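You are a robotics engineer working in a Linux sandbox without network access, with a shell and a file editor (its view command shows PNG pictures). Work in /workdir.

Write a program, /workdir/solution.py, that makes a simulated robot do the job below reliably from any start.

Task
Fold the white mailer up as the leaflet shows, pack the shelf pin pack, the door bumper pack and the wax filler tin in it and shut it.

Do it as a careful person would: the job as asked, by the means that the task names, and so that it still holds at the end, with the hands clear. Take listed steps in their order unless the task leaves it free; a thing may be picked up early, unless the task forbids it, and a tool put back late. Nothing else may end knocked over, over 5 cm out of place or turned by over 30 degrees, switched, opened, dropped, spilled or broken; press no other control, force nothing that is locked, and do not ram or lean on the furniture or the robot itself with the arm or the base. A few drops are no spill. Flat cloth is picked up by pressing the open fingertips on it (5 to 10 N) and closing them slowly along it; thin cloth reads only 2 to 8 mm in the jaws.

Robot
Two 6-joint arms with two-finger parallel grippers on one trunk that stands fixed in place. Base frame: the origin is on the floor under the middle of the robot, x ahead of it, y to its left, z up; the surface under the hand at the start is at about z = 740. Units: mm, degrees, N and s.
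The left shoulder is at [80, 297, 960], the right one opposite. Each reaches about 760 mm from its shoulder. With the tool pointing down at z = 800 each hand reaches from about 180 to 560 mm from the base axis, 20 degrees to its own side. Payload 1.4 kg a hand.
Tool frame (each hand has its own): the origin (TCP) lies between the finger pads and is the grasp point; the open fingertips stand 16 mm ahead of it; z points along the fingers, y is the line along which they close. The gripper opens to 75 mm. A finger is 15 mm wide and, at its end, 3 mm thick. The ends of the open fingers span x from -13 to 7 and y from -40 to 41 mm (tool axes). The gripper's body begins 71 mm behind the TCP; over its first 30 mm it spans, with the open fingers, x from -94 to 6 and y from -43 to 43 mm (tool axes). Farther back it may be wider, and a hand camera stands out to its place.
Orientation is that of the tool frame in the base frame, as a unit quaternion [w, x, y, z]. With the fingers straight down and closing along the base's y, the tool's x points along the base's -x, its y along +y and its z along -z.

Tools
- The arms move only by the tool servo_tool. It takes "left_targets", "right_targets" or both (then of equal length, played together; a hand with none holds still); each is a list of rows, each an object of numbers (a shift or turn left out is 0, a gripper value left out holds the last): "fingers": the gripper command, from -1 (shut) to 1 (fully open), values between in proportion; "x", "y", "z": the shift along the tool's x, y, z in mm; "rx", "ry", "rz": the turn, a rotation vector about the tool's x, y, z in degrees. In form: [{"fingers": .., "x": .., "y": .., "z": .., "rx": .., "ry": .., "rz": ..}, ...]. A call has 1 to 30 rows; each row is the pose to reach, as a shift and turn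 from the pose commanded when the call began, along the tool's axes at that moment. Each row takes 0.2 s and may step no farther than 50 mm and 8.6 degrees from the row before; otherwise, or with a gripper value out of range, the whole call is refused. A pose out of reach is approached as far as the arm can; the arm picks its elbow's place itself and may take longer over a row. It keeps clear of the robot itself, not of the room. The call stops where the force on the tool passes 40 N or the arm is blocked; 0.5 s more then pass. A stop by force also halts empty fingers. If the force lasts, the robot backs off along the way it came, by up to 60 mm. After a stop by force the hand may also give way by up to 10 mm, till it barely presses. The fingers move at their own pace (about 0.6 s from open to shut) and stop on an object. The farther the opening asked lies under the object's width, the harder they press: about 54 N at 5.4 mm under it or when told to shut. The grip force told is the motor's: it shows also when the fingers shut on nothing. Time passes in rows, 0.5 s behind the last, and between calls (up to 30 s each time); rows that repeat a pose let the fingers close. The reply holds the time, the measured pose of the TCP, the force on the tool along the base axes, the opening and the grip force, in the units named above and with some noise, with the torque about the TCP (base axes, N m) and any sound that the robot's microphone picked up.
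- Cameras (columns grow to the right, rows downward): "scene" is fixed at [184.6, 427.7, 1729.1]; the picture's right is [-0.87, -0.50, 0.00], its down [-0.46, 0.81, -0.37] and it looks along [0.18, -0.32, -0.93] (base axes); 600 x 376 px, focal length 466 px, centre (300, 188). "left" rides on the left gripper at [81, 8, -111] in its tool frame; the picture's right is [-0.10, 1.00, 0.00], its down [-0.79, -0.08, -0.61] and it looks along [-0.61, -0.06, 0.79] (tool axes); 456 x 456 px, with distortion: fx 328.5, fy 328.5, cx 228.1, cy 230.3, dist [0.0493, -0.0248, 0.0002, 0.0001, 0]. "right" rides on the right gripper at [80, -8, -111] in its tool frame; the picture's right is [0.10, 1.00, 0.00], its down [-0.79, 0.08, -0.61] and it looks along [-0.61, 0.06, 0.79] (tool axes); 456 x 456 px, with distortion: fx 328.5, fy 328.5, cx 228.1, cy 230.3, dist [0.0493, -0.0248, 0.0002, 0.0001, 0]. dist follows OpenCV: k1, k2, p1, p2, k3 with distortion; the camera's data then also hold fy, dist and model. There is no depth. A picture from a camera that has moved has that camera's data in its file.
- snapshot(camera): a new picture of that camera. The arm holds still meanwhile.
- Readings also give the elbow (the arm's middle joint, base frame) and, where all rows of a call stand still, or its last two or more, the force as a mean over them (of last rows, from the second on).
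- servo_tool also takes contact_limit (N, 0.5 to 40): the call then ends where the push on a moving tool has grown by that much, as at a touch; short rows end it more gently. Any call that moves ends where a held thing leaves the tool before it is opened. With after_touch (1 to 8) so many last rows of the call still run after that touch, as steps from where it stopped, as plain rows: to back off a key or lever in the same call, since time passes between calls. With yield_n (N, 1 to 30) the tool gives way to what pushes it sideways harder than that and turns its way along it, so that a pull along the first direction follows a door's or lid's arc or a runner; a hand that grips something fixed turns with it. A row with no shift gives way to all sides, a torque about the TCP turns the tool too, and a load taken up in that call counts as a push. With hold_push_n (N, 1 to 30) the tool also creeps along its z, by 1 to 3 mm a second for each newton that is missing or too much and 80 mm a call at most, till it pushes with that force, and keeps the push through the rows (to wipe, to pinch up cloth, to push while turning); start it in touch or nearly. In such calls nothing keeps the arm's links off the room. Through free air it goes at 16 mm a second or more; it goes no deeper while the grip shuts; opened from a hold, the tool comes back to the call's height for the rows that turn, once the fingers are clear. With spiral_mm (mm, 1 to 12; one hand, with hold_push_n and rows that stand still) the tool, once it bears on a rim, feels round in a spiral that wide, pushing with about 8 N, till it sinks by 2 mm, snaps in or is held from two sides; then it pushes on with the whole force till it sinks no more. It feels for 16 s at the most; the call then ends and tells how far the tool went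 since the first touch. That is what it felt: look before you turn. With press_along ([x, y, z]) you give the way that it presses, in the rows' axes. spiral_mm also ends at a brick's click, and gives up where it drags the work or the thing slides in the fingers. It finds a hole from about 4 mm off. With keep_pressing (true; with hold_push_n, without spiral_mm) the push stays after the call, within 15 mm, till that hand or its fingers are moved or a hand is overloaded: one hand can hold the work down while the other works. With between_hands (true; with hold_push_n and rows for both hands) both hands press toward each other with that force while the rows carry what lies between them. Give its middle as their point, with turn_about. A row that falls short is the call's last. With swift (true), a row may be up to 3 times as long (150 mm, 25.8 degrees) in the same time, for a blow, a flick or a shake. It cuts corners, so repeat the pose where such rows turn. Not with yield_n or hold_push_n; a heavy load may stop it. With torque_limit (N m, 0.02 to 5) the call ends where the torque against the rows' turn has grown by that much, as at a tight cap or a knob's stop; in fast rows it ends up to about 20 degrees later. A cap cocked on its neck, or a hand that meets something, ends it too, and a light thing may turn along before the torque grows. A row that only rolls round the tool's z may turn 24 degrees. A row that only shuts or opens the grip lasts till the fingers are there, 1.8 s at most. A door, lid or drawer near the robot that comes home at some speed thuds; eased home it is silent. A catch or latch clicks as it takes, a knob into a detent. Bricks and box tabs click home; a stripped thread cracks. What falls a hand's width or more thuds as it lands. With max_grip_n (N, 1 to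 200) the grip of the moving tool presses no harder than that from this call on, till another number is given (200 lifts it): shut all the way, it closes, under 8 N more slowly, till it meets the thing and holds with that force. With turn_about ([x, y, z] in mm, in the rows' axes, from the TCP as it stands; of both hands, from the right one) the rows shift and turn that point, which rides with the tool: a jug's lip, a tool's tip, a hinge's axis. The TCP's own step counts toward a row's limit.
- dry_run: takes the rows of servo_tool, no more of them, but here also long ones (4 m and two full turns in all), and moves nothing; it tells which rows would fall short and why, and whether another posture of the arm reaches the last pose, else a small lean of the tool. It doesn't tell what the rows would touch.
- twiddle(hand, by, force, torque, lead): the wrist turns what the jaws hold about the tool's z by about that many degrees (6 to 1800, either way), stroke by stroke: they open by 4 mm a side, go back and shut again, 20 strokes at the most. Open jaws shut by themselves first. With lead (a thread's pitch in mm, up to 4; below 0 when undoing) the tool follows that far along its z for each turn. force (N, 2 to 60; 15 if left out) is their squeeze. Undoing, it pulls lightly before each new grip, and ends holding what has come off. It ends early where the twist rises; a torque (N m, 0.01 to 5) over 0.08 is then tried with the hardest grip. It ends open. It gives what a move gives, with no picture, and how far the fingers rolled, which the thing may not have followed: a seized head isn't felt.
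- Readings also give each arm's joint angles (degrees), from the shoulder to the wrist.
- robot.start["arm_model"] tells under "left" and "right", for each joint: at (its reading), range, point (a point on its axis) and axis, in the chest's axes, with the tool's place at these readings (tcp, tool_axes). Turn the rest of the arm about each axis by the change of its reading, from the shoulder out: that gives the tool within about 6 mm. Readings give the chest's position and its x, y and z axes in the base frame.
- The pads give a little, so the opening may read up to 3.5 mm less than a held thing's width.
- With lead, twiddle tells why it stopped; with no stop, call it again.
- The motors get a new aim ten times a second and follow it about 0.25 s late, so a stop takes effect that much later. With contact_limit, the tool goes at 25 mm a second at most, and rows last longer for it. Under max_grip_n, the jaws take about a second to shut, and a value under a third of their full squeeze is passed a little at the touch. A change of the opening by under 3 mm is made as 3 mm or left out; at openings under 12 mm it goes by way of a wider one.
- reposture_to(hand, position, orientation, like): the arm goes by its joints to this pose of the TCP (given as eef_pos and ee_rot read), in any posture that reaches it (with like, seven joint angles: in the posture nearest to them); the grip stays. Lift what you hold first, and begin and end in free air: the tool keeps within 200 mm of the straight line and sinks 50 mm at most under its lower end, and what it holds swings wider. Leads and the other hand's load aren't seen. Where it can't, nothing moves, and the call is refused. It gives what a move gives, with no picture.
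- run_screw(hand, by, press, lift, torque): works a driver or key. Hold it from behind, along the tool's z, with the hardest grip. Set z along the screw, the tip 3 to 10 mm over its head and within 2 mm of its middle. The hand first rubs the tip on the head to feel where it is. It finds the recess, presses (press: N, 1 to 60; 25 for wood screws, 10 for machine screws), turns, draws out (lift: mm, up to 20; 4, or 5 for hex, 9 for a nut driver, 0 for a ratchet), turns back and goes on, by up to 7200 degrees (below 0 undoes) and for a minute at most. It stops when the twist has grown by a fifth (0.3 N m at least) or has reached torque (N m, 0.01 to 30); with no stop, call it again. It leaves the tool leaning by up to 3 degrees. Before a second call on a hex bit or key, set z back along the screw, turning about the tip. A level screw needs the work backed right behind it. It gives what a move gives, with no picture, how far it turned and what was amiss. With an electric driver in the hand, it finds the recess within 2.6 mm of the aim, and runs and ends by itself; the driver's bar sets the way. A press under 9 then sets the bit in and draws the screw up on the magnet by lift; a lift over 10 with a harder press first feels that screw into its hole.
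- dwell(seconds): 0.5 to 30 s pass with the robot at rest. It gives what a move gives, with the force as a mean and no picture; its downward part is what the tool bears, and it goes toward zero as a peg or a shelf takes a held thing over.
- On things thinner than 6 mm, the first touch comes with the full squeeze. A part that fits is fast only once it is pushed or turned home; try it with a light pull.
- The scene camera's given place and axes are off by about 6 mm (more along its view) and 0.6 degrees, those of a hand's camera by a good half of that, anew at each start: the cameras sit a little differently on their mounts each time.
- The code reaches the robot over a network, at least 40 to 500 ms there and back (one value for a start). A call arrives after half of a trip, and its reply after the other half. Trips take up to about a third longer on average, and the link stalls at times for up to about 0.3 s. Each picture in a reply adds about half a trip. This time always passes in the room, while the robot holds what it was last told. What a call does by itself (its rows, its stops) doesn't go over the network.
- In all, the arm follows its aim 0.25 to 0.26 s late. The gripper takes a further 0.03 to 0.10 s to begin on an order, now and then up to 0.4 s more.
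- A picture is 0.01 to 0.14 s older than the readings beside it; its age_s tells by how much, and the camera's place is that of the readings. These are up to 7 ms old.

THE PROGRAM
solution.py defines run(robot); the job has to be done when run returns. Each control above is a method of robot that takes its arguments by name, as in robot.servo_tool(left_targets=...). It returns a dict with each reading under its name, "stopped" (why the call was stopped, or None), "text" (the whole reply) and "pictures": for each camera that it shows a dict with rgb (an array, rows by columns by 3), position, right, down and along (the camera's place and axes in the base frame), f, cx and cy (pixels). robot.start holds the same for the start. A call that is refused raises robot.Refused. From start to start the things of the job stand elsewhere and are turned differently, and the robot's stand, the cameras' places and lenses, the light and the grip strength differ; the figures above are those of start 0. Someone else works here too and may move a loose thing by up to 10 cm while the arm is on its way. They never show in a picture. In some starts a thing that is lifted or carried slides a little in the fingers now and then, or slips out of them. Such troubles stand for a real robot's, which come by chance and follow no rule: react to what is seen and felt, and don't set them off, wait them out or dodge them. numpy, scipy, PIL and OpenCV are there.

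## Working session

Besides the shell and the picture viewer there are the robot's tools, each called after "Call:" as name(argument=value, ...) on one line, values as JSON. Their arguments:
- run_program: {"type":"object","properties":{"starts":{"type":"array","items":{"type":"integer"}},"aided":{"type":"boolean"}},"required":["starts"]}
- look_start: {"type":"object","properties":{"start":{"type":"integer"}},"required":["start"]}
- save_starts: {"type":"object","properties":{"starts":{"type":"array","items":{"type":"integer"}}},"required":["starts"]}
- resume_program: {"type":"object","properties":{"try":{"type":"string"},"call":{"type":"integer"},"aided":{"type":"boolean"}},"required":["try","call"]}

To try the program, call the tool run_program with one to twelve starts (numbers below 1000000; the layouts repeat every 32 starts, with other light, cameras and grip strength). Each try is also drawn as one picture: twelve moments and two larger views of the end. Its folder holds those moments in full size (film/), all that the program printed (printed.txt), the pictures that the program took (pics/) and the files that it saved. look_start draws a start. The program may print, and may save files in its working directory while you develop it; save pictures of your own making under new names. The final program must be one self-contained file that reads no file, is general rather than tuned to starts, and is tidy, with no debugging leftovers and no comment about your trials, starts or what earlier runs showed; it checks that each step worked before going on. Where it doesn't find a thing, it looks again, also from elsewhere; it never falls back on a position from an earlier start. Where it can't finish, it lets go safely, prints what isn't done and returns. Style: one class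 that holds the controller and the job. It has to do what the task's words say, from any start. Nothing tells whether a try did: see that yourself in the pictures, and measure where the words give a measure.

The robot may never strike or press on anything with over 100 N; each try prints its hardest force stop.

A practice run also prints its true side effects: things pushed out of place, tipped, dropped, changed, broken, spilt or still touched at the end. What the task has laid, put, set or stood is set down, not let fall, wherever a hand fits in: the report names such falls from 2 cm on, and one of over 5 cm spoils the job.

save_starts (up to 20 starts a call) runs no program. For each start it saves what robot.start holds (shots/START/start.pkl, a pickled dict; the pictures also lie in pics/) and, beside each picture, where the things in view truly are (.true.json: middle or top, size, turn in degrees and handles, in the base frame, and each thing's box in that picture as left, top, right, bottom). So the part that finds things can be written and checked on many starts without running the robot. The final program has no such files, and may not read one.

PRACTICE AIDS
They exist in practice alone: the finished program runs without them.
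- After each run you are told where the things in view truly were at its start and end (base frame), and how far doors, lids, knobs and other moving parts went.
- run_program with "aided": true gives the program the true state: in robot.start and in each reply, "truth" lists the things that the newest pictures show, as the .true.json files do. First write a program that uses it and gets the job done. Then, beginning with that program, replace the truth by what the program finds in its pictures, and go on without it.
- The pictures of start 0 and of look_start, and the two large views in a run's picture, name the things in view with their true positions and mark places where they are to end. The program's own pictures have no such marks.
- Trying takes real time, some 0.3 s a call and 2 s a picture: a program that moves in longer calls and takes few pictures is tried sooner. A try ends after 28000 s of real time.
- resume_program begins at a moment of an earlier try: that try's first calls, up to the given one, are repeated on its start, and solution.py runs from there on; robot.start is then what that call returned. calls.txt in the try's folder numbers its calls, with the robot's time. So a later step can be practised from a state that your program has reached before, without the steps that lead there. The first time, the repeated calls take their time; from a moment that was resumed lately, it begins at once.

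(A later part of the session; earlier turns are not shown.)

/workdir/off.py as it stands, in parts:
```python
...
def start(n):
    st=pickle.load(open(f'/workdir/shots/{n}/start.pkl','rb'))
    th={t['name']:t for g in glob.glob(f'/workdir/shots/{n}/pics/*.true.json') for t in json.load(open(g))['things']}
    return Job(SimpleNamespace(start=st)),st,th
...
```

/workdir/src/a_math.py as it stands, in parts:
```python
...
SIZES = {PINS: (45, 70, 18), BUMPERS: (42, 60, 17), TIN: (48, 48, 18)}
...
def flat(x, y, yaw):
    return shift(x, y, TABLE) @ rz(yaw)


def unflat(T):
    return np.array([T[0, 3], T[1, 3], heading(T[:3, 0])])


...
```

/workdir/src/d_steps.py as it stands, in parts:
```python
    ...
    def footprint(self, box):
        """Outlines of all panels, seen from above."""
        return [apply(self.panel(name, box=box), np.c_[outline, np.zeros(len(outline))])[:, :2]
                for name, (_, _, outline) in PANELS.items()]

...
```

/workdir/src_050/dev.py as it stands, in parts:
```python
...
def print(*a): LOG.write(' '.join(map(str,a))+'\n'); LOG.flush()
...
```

```bash
cd /workdir && cat src/dev.py mk.py sim.py off.py t18.py last.sh
```

```text
import sys, pickle, traceback, builtins
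np.set_printoptions(precision=1,suppress=True,linewidth=200)
LOG=open('log.txt','w')
def print(*a): LOG.write(' '.join(map(str,a))+'\n'); LOG.flush()
REC=open('rec.pkl','wb')
OFF18={'left':[-0.88,-0.27,0.64,-0.7,-1.24,5.44],'right':[-0.34,0.2,-0.03,-0.53,-1.49,-3.37]}
def tname(n):
    n=n[13:].replace(' wall top',' top').replace(' wall','').replace('lid wing','wing').replace(' flap','')
    return n
def short(n): return ''.join(w[0] for w in n.split()) if ' ' in n else n
class Proxy:
    def __init__(s,r,n): s.r=r; s.n=n; s.start=r.start; s.Refused=r.Refused; s.truth={}; s.B=None; s.eat(r.start)
    def eat(s,r):
        for t in r.get('truth',[]):
            if 'now' in t and t['name'].startswith('white mailer '): s.truth[tname(t['name'])]=t['now']
            if t['name']=='white mailer': s.B=(*t['centre'][:2],t['yaw'],t['tilt'])
            if not t['name'].startswith('white'): s.truth[t['name']]=t
    def __getattr__(s,name):
        def call(**k):
            r=getattr(s.r,name)(**k); s.n+=1; s.eat(r)
            if r.get('stopped') or r.get('heard'): print(f'  [{s.n}] !!',r.get('stopped') or '',r.get('heard',''))
            return r
        return call
JOINTS=False
class Dev(Job):
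    seen={}
    def note(s,tag,hand=None):
        p=s.robot; ch={k:v for k,v in p.truth.items() if k in PANELS and abs(v-s.seen.get(k,0))>(0.5 if k in('back','front') else 1.4)}; s.seen.update(ch); o=''
        if p.B and p.B!=s.seen.get('B'): s.seen['B']=p.B; o=f' B{tuple(round(v) for v in p.B)}'
        if hand:
            Bi=inv(s.box); t=apply(Bi@s.actual(hand),TIP); e=t-apply(Bi@s.aim(hand),TIP)
            o=f'{hand[0]} {t.round().astype(int)} e{e.round().astype(int)} F{(Bi[:3,:3]@s.reply[hand+"_force"]).round().astype(int)} g{s.opening(hand)}/{s.reply[hand+"_grip_force"]:.0f}'+o
            if norm(e)>5 and JOINTS: o+=f' dq{s.joints(hand)-s.q[hand]} w{s.way[hand].round().astype(int)}'
        print(f'[{p.n}] {tag}',o,*[f'{short(k)}:{v:.0f}' for k,v in ch.items()])
    def report(s):
        if TRUTH: print('   items',*[f"{k[:4]} {apply(inv(flat(*s.robot.B[:3])),t['centre']).round()} {wrap(t['yaw']-s.robot.B[2]):.0f} t{t['tilt']}" for k,t in s.robot.truth.items() if k in SIZES])
    def snap(s,cam): return s.robot.snapshot(camera=cam)
    def develop(s,cam,p):
        shot=Job.develop(s,cam,p); r=s.robot; shot.id=r.n
        pickle.dump(dict(kind='shot',id=r.n,cam=cam,p={**p,'rgb':cv2.imencode('.jpg',np.asarray(p['rgb']),[1,97,0x7,0x111111])[1]},reply={k:v for k,v in s.reply.items() if k not in('pictures','truth','text')},
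            sent=dict(s.sent),truth=dict(r.truth),B=r.B,box=s.box,angle=dict(s.angle),bracket=s.bracket,offset=s.offset,mount=s.mount),REC); REC.flush()
        return shot
    if TRUTH:
        def locate(s):
            s.snap('scene'); s.box=flat(*s.robot.B[:3]); s.note('locate')
            s.things={k:(*t['centre'][:2],t.get('yaw',0)) for k,t in s.robot.truth.items() if k in SIZES and k not in getattr(s,'packed',{})}
        def spot(s,name):
            s.snap(R); t=s.robot.truth[name]; s.things[name]=(*t['centre'][:2],t.get('yaw',0))
        def look_at(s,hand,name):
            s.snap(hand); s.note(f'look {name} (model {s.angle[name]:.0f})'); s.angle[name]=s.robot.truth.get(name,s.angle[name])
            if s.robot.B: s.box=flat(*s.robot.B[:3])
def run(robot):
    st=pickle.loads(STATE) if STATE else None
    p=Proxy(robot,st['n'] if st else 0); j=Dev(p); states={}
    if st: j.__dict__.update(st['job']); p.truth={**st['truth'],**p.truth}; p.B=p.B or st['B']; Dev.seen=dict(st['truth'])
    elif TRUTH:
        j.offset={h:np.array(o) for h,o in OFF18.items()}; j.q={h:j.joints(h) for h in SIGN}
    def keep(name):
        states[name]=pickle.dumps(dict(n=p.n,job={k:v for k,v in j.__dict__.items() if k not in('robot','reply')},truth=p.truth,B=p.B)); pickle.dump(states,open('states.pkl','wb'))
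    steps=Job.STEPS[Job.STEPS.index(FIRST):]
    try:
        for name in steps:
            keep(name); print(f'== {name} [{p.n}] t={j.reply["time_s"]:.0f}')
            if name==UNTIL: break
            getattr(j,'step_'+name)()
        else: keep('end'); print(f'== end [{p.n}] t={j.reply["time_s"]:.0f}')
    except Exception: print('  File '+' < '.join(f'{f.name}:{f.lineno}' for f in traceback.extract_tb(sys.exc_info()[2])[::-1])+'\n'+repr(sys.exc_info()[1]))
    if TRUTH: j.snap('scene'); j.note('last')
    return j
# mk.py [first [until [try [statename]]]] [-v]: build dev solution.py ; -v = vision instead of truth
import sys,glob,pickle,os
a=[x for x in sys.argv[1:] if x[:1]!='-']+['']*4
src=''.join(open(f).read() for f in sorted(glob.glob('src/[a-f]_*.py')))
st=None
if a[2]:
    d=glob.glob(f'runs/{a[2]}*')[0]; st=pickle.load(open(d+'/states.pkl','rb'))[a[3] or a[0]]; print('resume',os.path.basename(d),'call',pickle.loads(st)['n'])
open('solution.py','w').write(src+f'\nSTATE={st!r}\nFIRST={a[0]!r} or Job.STEPS[0]\nUNTIL={a[1]!r}\nYC={os.environ.get("YC",170)}\nTRUTH={"-v" not in sys.argv}\n'+open('src/dev.py').read()+''.join(open(f'ex/{x[2:]}.py').read() for x in sys.argv if x[:2]=='-x'))
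# kinematic dry run of solution.py: reach, arm/bench clearance, hand body vs table and panels
import sys,pickle,numpy as np,cv2
src=open('solution.py').read().replace("LOG=open('log.txt','w')","LOG=open('/tmp/simlog.txt','w')").replace("'states.pkl','wb'","'/dev/null','wb'").replace("'rec.pkl','wb'","'/dev/null','wb'")
G={}; exec(src,G); globals().update({k:v for k,v in G.items() if k not in('print','run') and k[0]!='_'})
BODY=np.array([[x,y,z] for x in(-94,-70,-44,-20,6) for y in(-43,-20,0,20,43) for z in(-71,-101)]+[[-44+32*cos(a),32*sin(a),z] for a in range(0,360,45) for z in(-125,-150,-185)],float)
CAMB=np.array([[81+x,y,-111+z] for x in(-21,21) for y in(-21,0,21) for z in(-18,12)],float)
def fingers(g): return np.array([[x,s*(g/2+t),z] for s in(1,-1) for z,xs,th in((16,(-2,6),2),(-9,(-14,6),7),(-40,(-34,-14,6),14),(-65,(-52,-22,6),20)) for x in xs for t in(0,th)],float)
class Fake:
    Refused=KeyError
    def __init__(s,st,B,items):
        s.items=items; s.held=None; s.lastgap=0; s.pushed=False
        s.start=dict(st); s.t=0; s.job=None; s.B0=B; s.rep={}; s.n=0; s.start['truth']=[] if G['STATE'] else s.truth()
    def truth(s):
        b=s.B0 if s.job is None or not s.job.box[2,3] else unflat(s.job.box)
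        if G['STATE'] and s.n<2: b=pickle.loads(G['STATE'])['B']
        return [dict(name='white mailer',centre=[b[0],b[1],741],yaw=b[2],tilt=0)]+s.items+([dict(name='white mailer '+k,now=v) for k,v in s.job.angle.items()] if s.job else [])
    def reply(s):
        r=dict(s.start); r['truth']=s.truth(); r['time_s']=s.t; r['stopped']=None; s.n+=1
        for h,T in s.T.items():
            j=s.job; T=forward(h,j.q[h]-j.offset[h]); q=Rotation.from_matrix(T[:3,:3]).as_quat()
            r[h+'_eef_pos']=T[:3,3]; r[h+'_ee_rot']=[q[3],*q[:3]]; r[h+'_finger_gap']=max(j.gap[h],2.2)
        j=s.job; tip=apply(j.aim(R),TIP)
        if j.gap[R]>0: s.held=None
        elif s.held is None and (s.lastgap>0 or abs(tip[2]-TABLE-18)<1.5):
            for t in s.items:
                if norm(tip-t['centre'])<16: s.held=t; s.rel=inv(j.aim(R))@flat(*t['centre'][:2],t['yaw']); s.w=t['size'][0]-1 if s.lastgap>0 else 0
        if s.held and not s.w and not norm(j.force[R]) and s.pushed: s.held=None
        s.lastgap=j.gap[R]; s.pushed=norm(j.force[R])>0
        if s.held:
            r['right_finger_gap']=s.w; x,y,a=unflat(j.aim(R)@s.rel); s.held['centre']=[x,y,749] if s.w else [*tip[:2],749]; s.held['yaw']=a if s.w else s.held['yaw']
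        if s.job.force[L][2]<-25 or s.job.force[R][2]<-25: r['heard']='click, click'
        return r
    def worst(s,k,v,w=''):
        import inspect
        f=sys._getframe(); names=[]
        while f: names.append((f.f_code.co_name,f.f_lineno)); f=f.f_back
        step=[n for n,l in names if n.startswith('step_')]; sub=[f'{n}:{l}' for n,l in names if n not in('worst','check','servo_tool','call','stream','play','move','move_both','travel','hook')][0]
        d=s.rep.setdefault(step[0] if step else '-',{})
        if v<d.get(k,(1e9,))[0]: d[k]=(v,sub,w)
    def check(s,Q,gaps,transit):
        j=s.job; q=dict(j.q); n=len(next(iter(Q.values())))
        PF={k:inv(j.panel(k)) for k in PANELS} if j.box[2,3] else {}
        for i in range(n):
            q.update({h:Q[h][i] for h in Q}); s.worst('clear',clearance(q))
            for h in Q:
                T=forward(h,q[h]); qq,room=inverse(h,T); s.worst('room',room,h[0]+str(np.argmin(np.minimum(qq-LIMITS[:,0],LIMITS[:,1]-qq))))
                P=apply(T,np.r_[BODY,CAMB+[0,8*SIGN[h],0]]); s.worst('table',P[:,2].min()-TABLE)
                if transit: P=np.r_[P,apply(T,fingers(j.gap[h]))]
                for k,F in PF.items():
                    p=apply(F,P); o=np.array(PANELS[k][2],np.float32); lo,hi=o.min(0),o.max(0)
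                    d=np.hypot(norm(np.maximum(np.maximum(lo-p[:,:2],p[:,:2]-hi),0)),p[:,2]); m=d.argmin()
                    if abs(F[2,2])<.99 and d[m]<12: s.worst('panel',np.hypot(min(0,cv2.pointPolygonTest(o,tuple(map(float,p[m,:2])),True)),p[m,2])-1.5,f'{h[0]} {k} '+('body' if m<len(BODY) else 'cam' if m<len(BODY)+len(CAMB) else 'finger'))
    def servo_tool(s,**k):
        for h in s.T:
            T0=s.T[h]
            for w in k.get(h+'_targets',[]):
                T=T0@shift(w['x'],w['y'],w['z'])@turn([w['rx'],w['ry'],w['rz']]); D=inv(s.T[h])@T
                assert norm(D[:3,3])<50 and norm(turn_of(D))<8.6,(s.n,D)
                s.T[h]=T
        s.t+=.8+.2*len(k.get('left_targets',k.get('right_targets'))); return s.reply()
    def __getattr__(s,n): return lambda **k: s.reply()
import json,glob
N=int((sys.argv+[18])[1]); th={t['name']:t for g in glob.glob(f'shots/{N}/pics/*.true.json') for t in json.load(open(g))['things']}
f=Fake(pickle.load(open(f'shots/{N}/start.pkl','rb')),[*th['white mailer']['centre'][:2],th['white mailer']['yaw']],[t for k,t in th.items() if k in('shelf pin pack','door bumper pack','wax filler tin')])
play=Job.play
def hook(j,Q,gaps=None,forces=None,**k):
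    if f.job is None: f.job=j; f.T=dict(j.sent)
    f.check(Q,gaps,sys._getframe(2).f_code.co_name=='travel' and sys._getframe(1).f_locals.get('by_joints')); play(j,Q,gaps,forces,**k)
Job.play=hook; init=Job.__init__
def init2(j,r): init(j,r); f.T=dict(j.sent); f.job=None
Job.__init__=init2
rep0=f.reply
def rep1():
    if f.job is None: r=dict(f.start); r['truth']=[] if G['STATE'] else f.truth(); return r
    return rep0()
f.reply=rep1
G['run'](f)
for st,d in f.rep.items(): print(f'{st[5:]:12}',*[f'{k} {v[0]:.0f}'+(f' ({v[1]} {v[2]})' if v[0]<{'room':6,'clear':8,'table':10,'panel':8}[k] else '')+';' for k,v in d.items()])
t=open('/tmp/simlog.txt').read(); print(t[t.find('  File'):][-700:] if '  File' in t else 'ok', 'calls',f.n,'time',round(f.t))
# offline access to the sources
import glob,pickle,json,time,sys
exec(''.join(open(f).read() for f in sorted(glob.glob('/workdir/src/[a-f]_*.py'))))
np.set_printoptions(precision=1,suppress=True,linewidth=200)
def start(n):
    st=pickle.load(open(f'/workdir/shots/{n}/start.pkl','rb'))
    th={t['name']:t for g in glob.glob(f'/workdir/shots/{n}/pics/*.true.json') for t in json.load(open(g))['things']}
    return Job(SimpleNamespace(start=st)),st,th
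def draw(j,shot,S=1,text=''):
    im=np.clip(shot.rgb[...,::-1],0,255).astype(np.uint8).copy(); im[shot.free==0]=im[shot.free==0]*np.array([.8,.8,1])+np.array([0,0,0])
    cs,_=cv2.findContours(shot.free,cv2.RETR_LIST,cv2.CHAIN_APPROX_NONE); cv2.drawContours(im,cs,-1,(160,0,160),1)
    im=cv2.resize(im,None,fx=S,fy=S,interpolation=cv2.INTER_CUBIC)
    C=j.viewpoint(shot); o,P,g=visible_edges(j.frames(),shot,C)
    if len(o):
        uv=pixels(shot,C,P)[0]; off,cl,fr=steps_near(shot,uv,unit(g@C[:3,:2]),6); met=((abs(off)<2)&(cl>.1)).any(1)
        for p,m,f in zip(uv,met,fr):
            if f: cv2.circle(im,tuple((((p+.5)*S-.5)*8).round().astype(int).tolist()),10,(0,220,0) if m else (0,0,255),-1,cv2.LINE_AA,3)
    cv2.putText(im,text,(3,14),0,.5,(0,255,255),1)
    return im
def sheet(ims,cols,out='/workdir/v/a.png',scale=1):
    h=max(i.shape[0] for i in ims); w=max(i.shape[1] for i in ims); M=np.zeros((h*-(-len(ims)//cols),w*cols,3),np.uint8)
    for k,i in enumerate(ims): M[k//cols*h:k//cols*h+i.shape[0],k%cols*w:k%cols*w+i.shape[1]]=i
    cv2.imwrite(out,cv2.resize(M,None,fx=scale,fy=scale,interpolation=cv2.INTER_AREA))
def records(d):
    f=open(f'/workdir/runs/{d}/rec.pkl','rb'); out=[]
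    while True:
        try: out.append(pickle.load(f))
        except EOFError: return out
def reshot(j,r):
    j.reply=r['reply']; j.sent=r['sent']; j.bracket=r['bracket']; s=j.develop(r['cam'],{**r['p'],'rgb':cv2.imdecode(r['p']['rgb'],1)}); s.r=r; s.id=r['id']; return s
from off import *
def calib(n):
    j,st,th=start(n); rec=records(f'050_start{n}'); shots=[reshot(j,r) for r in rec]
    j.box=rec[1]['box']; j.fit([shots[1]],{'box':(4,4,2),0:(2,2,4,.1,.1,.1)}); shots[1].wobble*=0
    hs={h:[s for s in shots if s.camera==h] for h in SIGN}
    tr=[s for h in SIGN for s in hs[h][:-2]]+[shots[1]]
    t0=time.time(); ok=j.adjust(tr); print(ok,f'{time.time()-t0:.1f}s',np.array([norm(s.wobble/WOBBLE) for s in tr]))
    return j,th,hs,rec
def tiperr(j,s):
    s.wobble=np.zeros(6); C=j.viewpoint(s); T=j.place(s.camera,s.q); B=j.box
    j.fit([s],{'box':(2,2,.6),0:(1,1,2,.5,.5,.5)}); j.fit([s],{'box':(1,1,.3),0:(4,4,4,1,1,1)},False)
    D=B@inv(j.box)@j.viewpoint(s)@inv(C); j.box=B; p=apply(T,TIP); return apply(D,p)-p,turn_of(D)
if __name__=='__main__':
  for n in (18,0,7,8,20,29):
    j,th,hs,rec=calib(n); m=th['white mailer']
    print('==',n,unflat(j.box)-[*m['centre'][:2],m['yaw']],'scene',j.error['scene'])
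    for h in SIGN:
        print(' ',h[0],*j.error[h].reshape(3,6),'held out',*[tiperr(j,s)[0] for s in hs[h][-2:]])
    s=reshot(j,rec[-1]); t0=time.time()
    for name in SIZES:
        p=j.spot(name,s,np.array([480,-60]),320); t=rec[-1]['truth'].get(name)
        print('   ',name[:4],f'{j.score:.2f}',p and np.r_[np.array(p[:2])-t['centre'][:2],wrap(2*(p[2]-t['yaw']))/2*(name!=TIN)],end='')
    print(f' {time.time()-t0:.1f}s')
#!/bin/bash
# usage: last.sh [cols] [scale] [glob]
cd /workdir; d=$(ls -d runs/* | sort | tail -1); echo $d; cut -c1-260 $d/log.txt
rm -f v/a.png; f=$(ls $d/pics/${3:-*}.png | grep -v '/000_'); [ -n "$f" ] && python3 montage.py v/a.png ${1:-5} ${2:-0.7} $f
```

```bash
cd /workdir && cat ex/cal.py; cat > t21.py <<'E'
from off import *
for n in range(32):
    j,st,th=start(n); m=th['white mailer']; j.box=flat(*m['centre'][:2],m['yaw']); c=np.vstack(j.footprint(j.box))
    leaf=[t for k,t in th.items() if 'leaflet' in k]
    print(n,unflat(j.box).round(),'x',c[:,0].min().round(),c[:,0].max().round(),'y',c[:,1].min().round(),c[:,1].max().round(),'leaf',leaf[0]['centre'][:2] if leaf else None,*[f"{k[0]}{th[k]['centre'][:2]}" for k in SIZES if k in th])
print(list(th))
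E
python3 t21.py
```

```text
def step_cal(s):
    s.offset={h:np.zeros(6) for h in SIGN}; s.q={h:s.joints(h) for h in SIGN}
    sc=s.develop('scene',s.robot.start['pictures']['scene']); s.box=flat(420,170,0); s.scan([sc],range(-180,180,4))
    s.park(L,R); s.shoot('scene'); s.note('parked')
    for h in (L,R):
        n=len(s.survey(h))
        spots=sorted(apply(s.box,cuboid((-95,95),(-62,62),[3])),key=lambda p:norm(p[:2]-(60,300*SIGN[h])))
        for p,v in ((spots[0],(30,50)),(spots[1],(30,-30,15))):
            T=s.vantage(h,p,*v)
            if T is not None: s.travel({h:T},height=60); s.shoot(h)
        s.park(h); s.note(f'{h} {n}')
    s.shoot('scene'); s.note('end')
Job.step_cal=step_cal; Job.STEPS=['cal']
0 [386. 249. -96.] x 251.0 693.0 y 18.0 480.0 leaf None s[338.0, -136.0] d[306.0, 1.0] w[428.0, -44.0]
1 [377. 117. -64.] x 214.0 675.0 y -111.0 345.0 leaf None s[639.0, -49.0] d[555.0, -133.0] w[351.0, -133.0]
2 [385. 131. -88.] x 256.0 690.0 y -97.0 359.0 leaf None s[647.0, -148.0] d[521.0, -132.0] w[406.0, -170.0]
3 [333. 212. -89.] x 206.0 637.0 y -15.0 439.0 leaf None s[434.0, -118.0] d[235.0, -15.0] w[268.0, -110.0]
4 [ 451.  244. -112.] x 293.0 753.0 y 13.0 475.0 leaf None s[502.0, -16.0] d[634.0, -28.0] w[381.0, -123.0]
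5 [ 416.  228. -142.] x 203.0 659.0 y -50.0 411.0 leaf None s[336.0, -6.0] d[561.0, -108.0] w[290.0, -115.0]
6 [397. 219. -47.] x 202.0 662.0 y 15.0 473.0 leaf None s[405.0, -57.0] d[619.0, -42.0] w[307.0, -12.0]
7 [521. 139.  40.] x 275.0 730.0 y -49.0 412.0 leaf None s[424.0, -130.0] d[589.0, -86.0] w[267.0, -66.0]
8 [546.  96.  24.] x 316.0 776.0 y -65.0 396.0 leaf None s[578.0, -115.0] d[357.0, -129.0] w[366.0, -211.0]
9 [476. 113. -71.] x 321.0 781.0 y -119.0 345.0 leaf None s[548.0, -201.0] d[669.0, -42.0] w[645.0, -194.0]
10 [398.  58. -95.] x 265.0 705.0 y -172.0 288.0 leaf None s[619.0, -182.0] d[500.0, -169.0] w[375.0, -257.0]
11 [ 381.  138. -106.] x 231.0 688.0 y -95.0 371.0 leaf None s[522.0, -171.0] d[425.0, -126.0] w[296.0, -186.0]
12 [421. 178. -62.] x 257.0 717.0 y -48.0 404.0 leaf None s[484.0, -104.0] d[611.0, -32.0] w[359.0, -113.0]
13 [445. 102. -90.] x 319.0 748.0 y -124.0 328.0 leaf None s[454.0, -191.0] d[672.0, -137.0] w[756.0, -98.0]
14 [ 416.  202. -109.] x 261.0 721.0 y -30.0 434.0 leaf None s[367.0, -90.0] d[626.0, -73.0] w[469.0, -40.0]
15 [ 466.  229. -132.] x 273.0 734.0 y -22.0 435.0 leaf None s[570.0, -86.0] d[680.0, -159.0] w[383.0, -91.0]
16 [425. 143. -45.] x 225.0 685.0 y -57.0 403.0 leaf None s[467.0, -141.0] d[654.0, -86.0] w[633.0, -196.0]
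17 [451. 139. -70.] x 295.0 755.0 y -93.0 371.0 leaf None s[515.0, -158.0] d[647.0, -22.0] w[412.0, -134.0]
18 [444. 116. -90.] x 318.0 747.0 y -110.0 342.0 leaf None s[561.0, -162.0] d[611.0, -77.0] w[370.0, -177.0]
19 [ 418.   91. -116.] x 255.0 716.0 y -137.0 319.0 leaf None s[673.0, -225.0] d[581.0, -214.0] w[438.0, -181.0]
20 [ 349.  124. -113.] x 190.0 650.0 y -106.0 354.0 leaf None s[578.0, -256.0] d[556.0, -160.0] w[365.0, -166.0]
21 [446. 241. -79.] x 303.0 754.0 y 8.0 474.0 leaf None s[372.0, -35.0] d[633.0, 1.0] w[584.0, -85.0]
22 [ 391.  195. -118.] x 227.0 687.0 y -31.0 421.0 leaf None s[437.0, -78.0] d[349.0, -131.0] w[672.0, -63.0]
23 [324. 100. -94.] x 192.0 630.0 y -130.0 330.0 leaf None s[340.0, -174.0] d[541.0, -128.0] w[458.0, -142.0]
24 [ 401.  188. -149.] x 178.0 631.0 y -103.0 356.0 leaf None s[498.0, -143.0] d[499.0, -223.0] w[347.0, -154.0]
25 [471. 123. -71.] x 316.0 776.0 y -109.0 355.0 leaf None s[579.0, -210.0] d[691.0, -38.0] w[398.0, -149.0]
26 [433. 180. -92.] x 304.0 738.0 y -48.0 408.0 leaf None s[597.0, -18.0] d[563.0, -112.0] w[439.0, -119.0]
27 [443. 181.  18.] x 210.0 676.0 y 28.0 487.0 leaf None s[458.0, -64.0] d[559.0, -52.0] w[337.0, -95.0]
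28 [383.  93. -84.] x 248.0 690.0 y -138.0 324.0 leaf None s[497.0, -212.0] d[647.0, -149.0] w[355.0, -234.0]
29 [ 462.  302. -123.] x 292.0 750.0 y 68.0 522.0 leaf None s[681.0, -37.0] d[489.0, 47.0]
30 [ 321.   85. -103.] x 175.0 629.0 y -148.0 318.0 leaf None s[410.0, -210.0] d[581.0, -145.0] w[260.0, -222.0]
31 [365. 203. -77.] x 219.0 673.0 y -30.0 436.0 leaf None s[431.0, -122.0] d[585.0, -14.0] w[311.0, -108.0]
['white mailer', 'shelf pin pack', 'white mailer inside', 'door bumper pack', 'wax filler tin', 'spin cap', 'white mailer front wall', 'setting board', 'white mailer left outer wall', 'white mailer left front ear', 'white mailer back wall', 'blue square tile', 'yellow square tile', 'white mailer left wall top', 'white mailer right outer wall']
```

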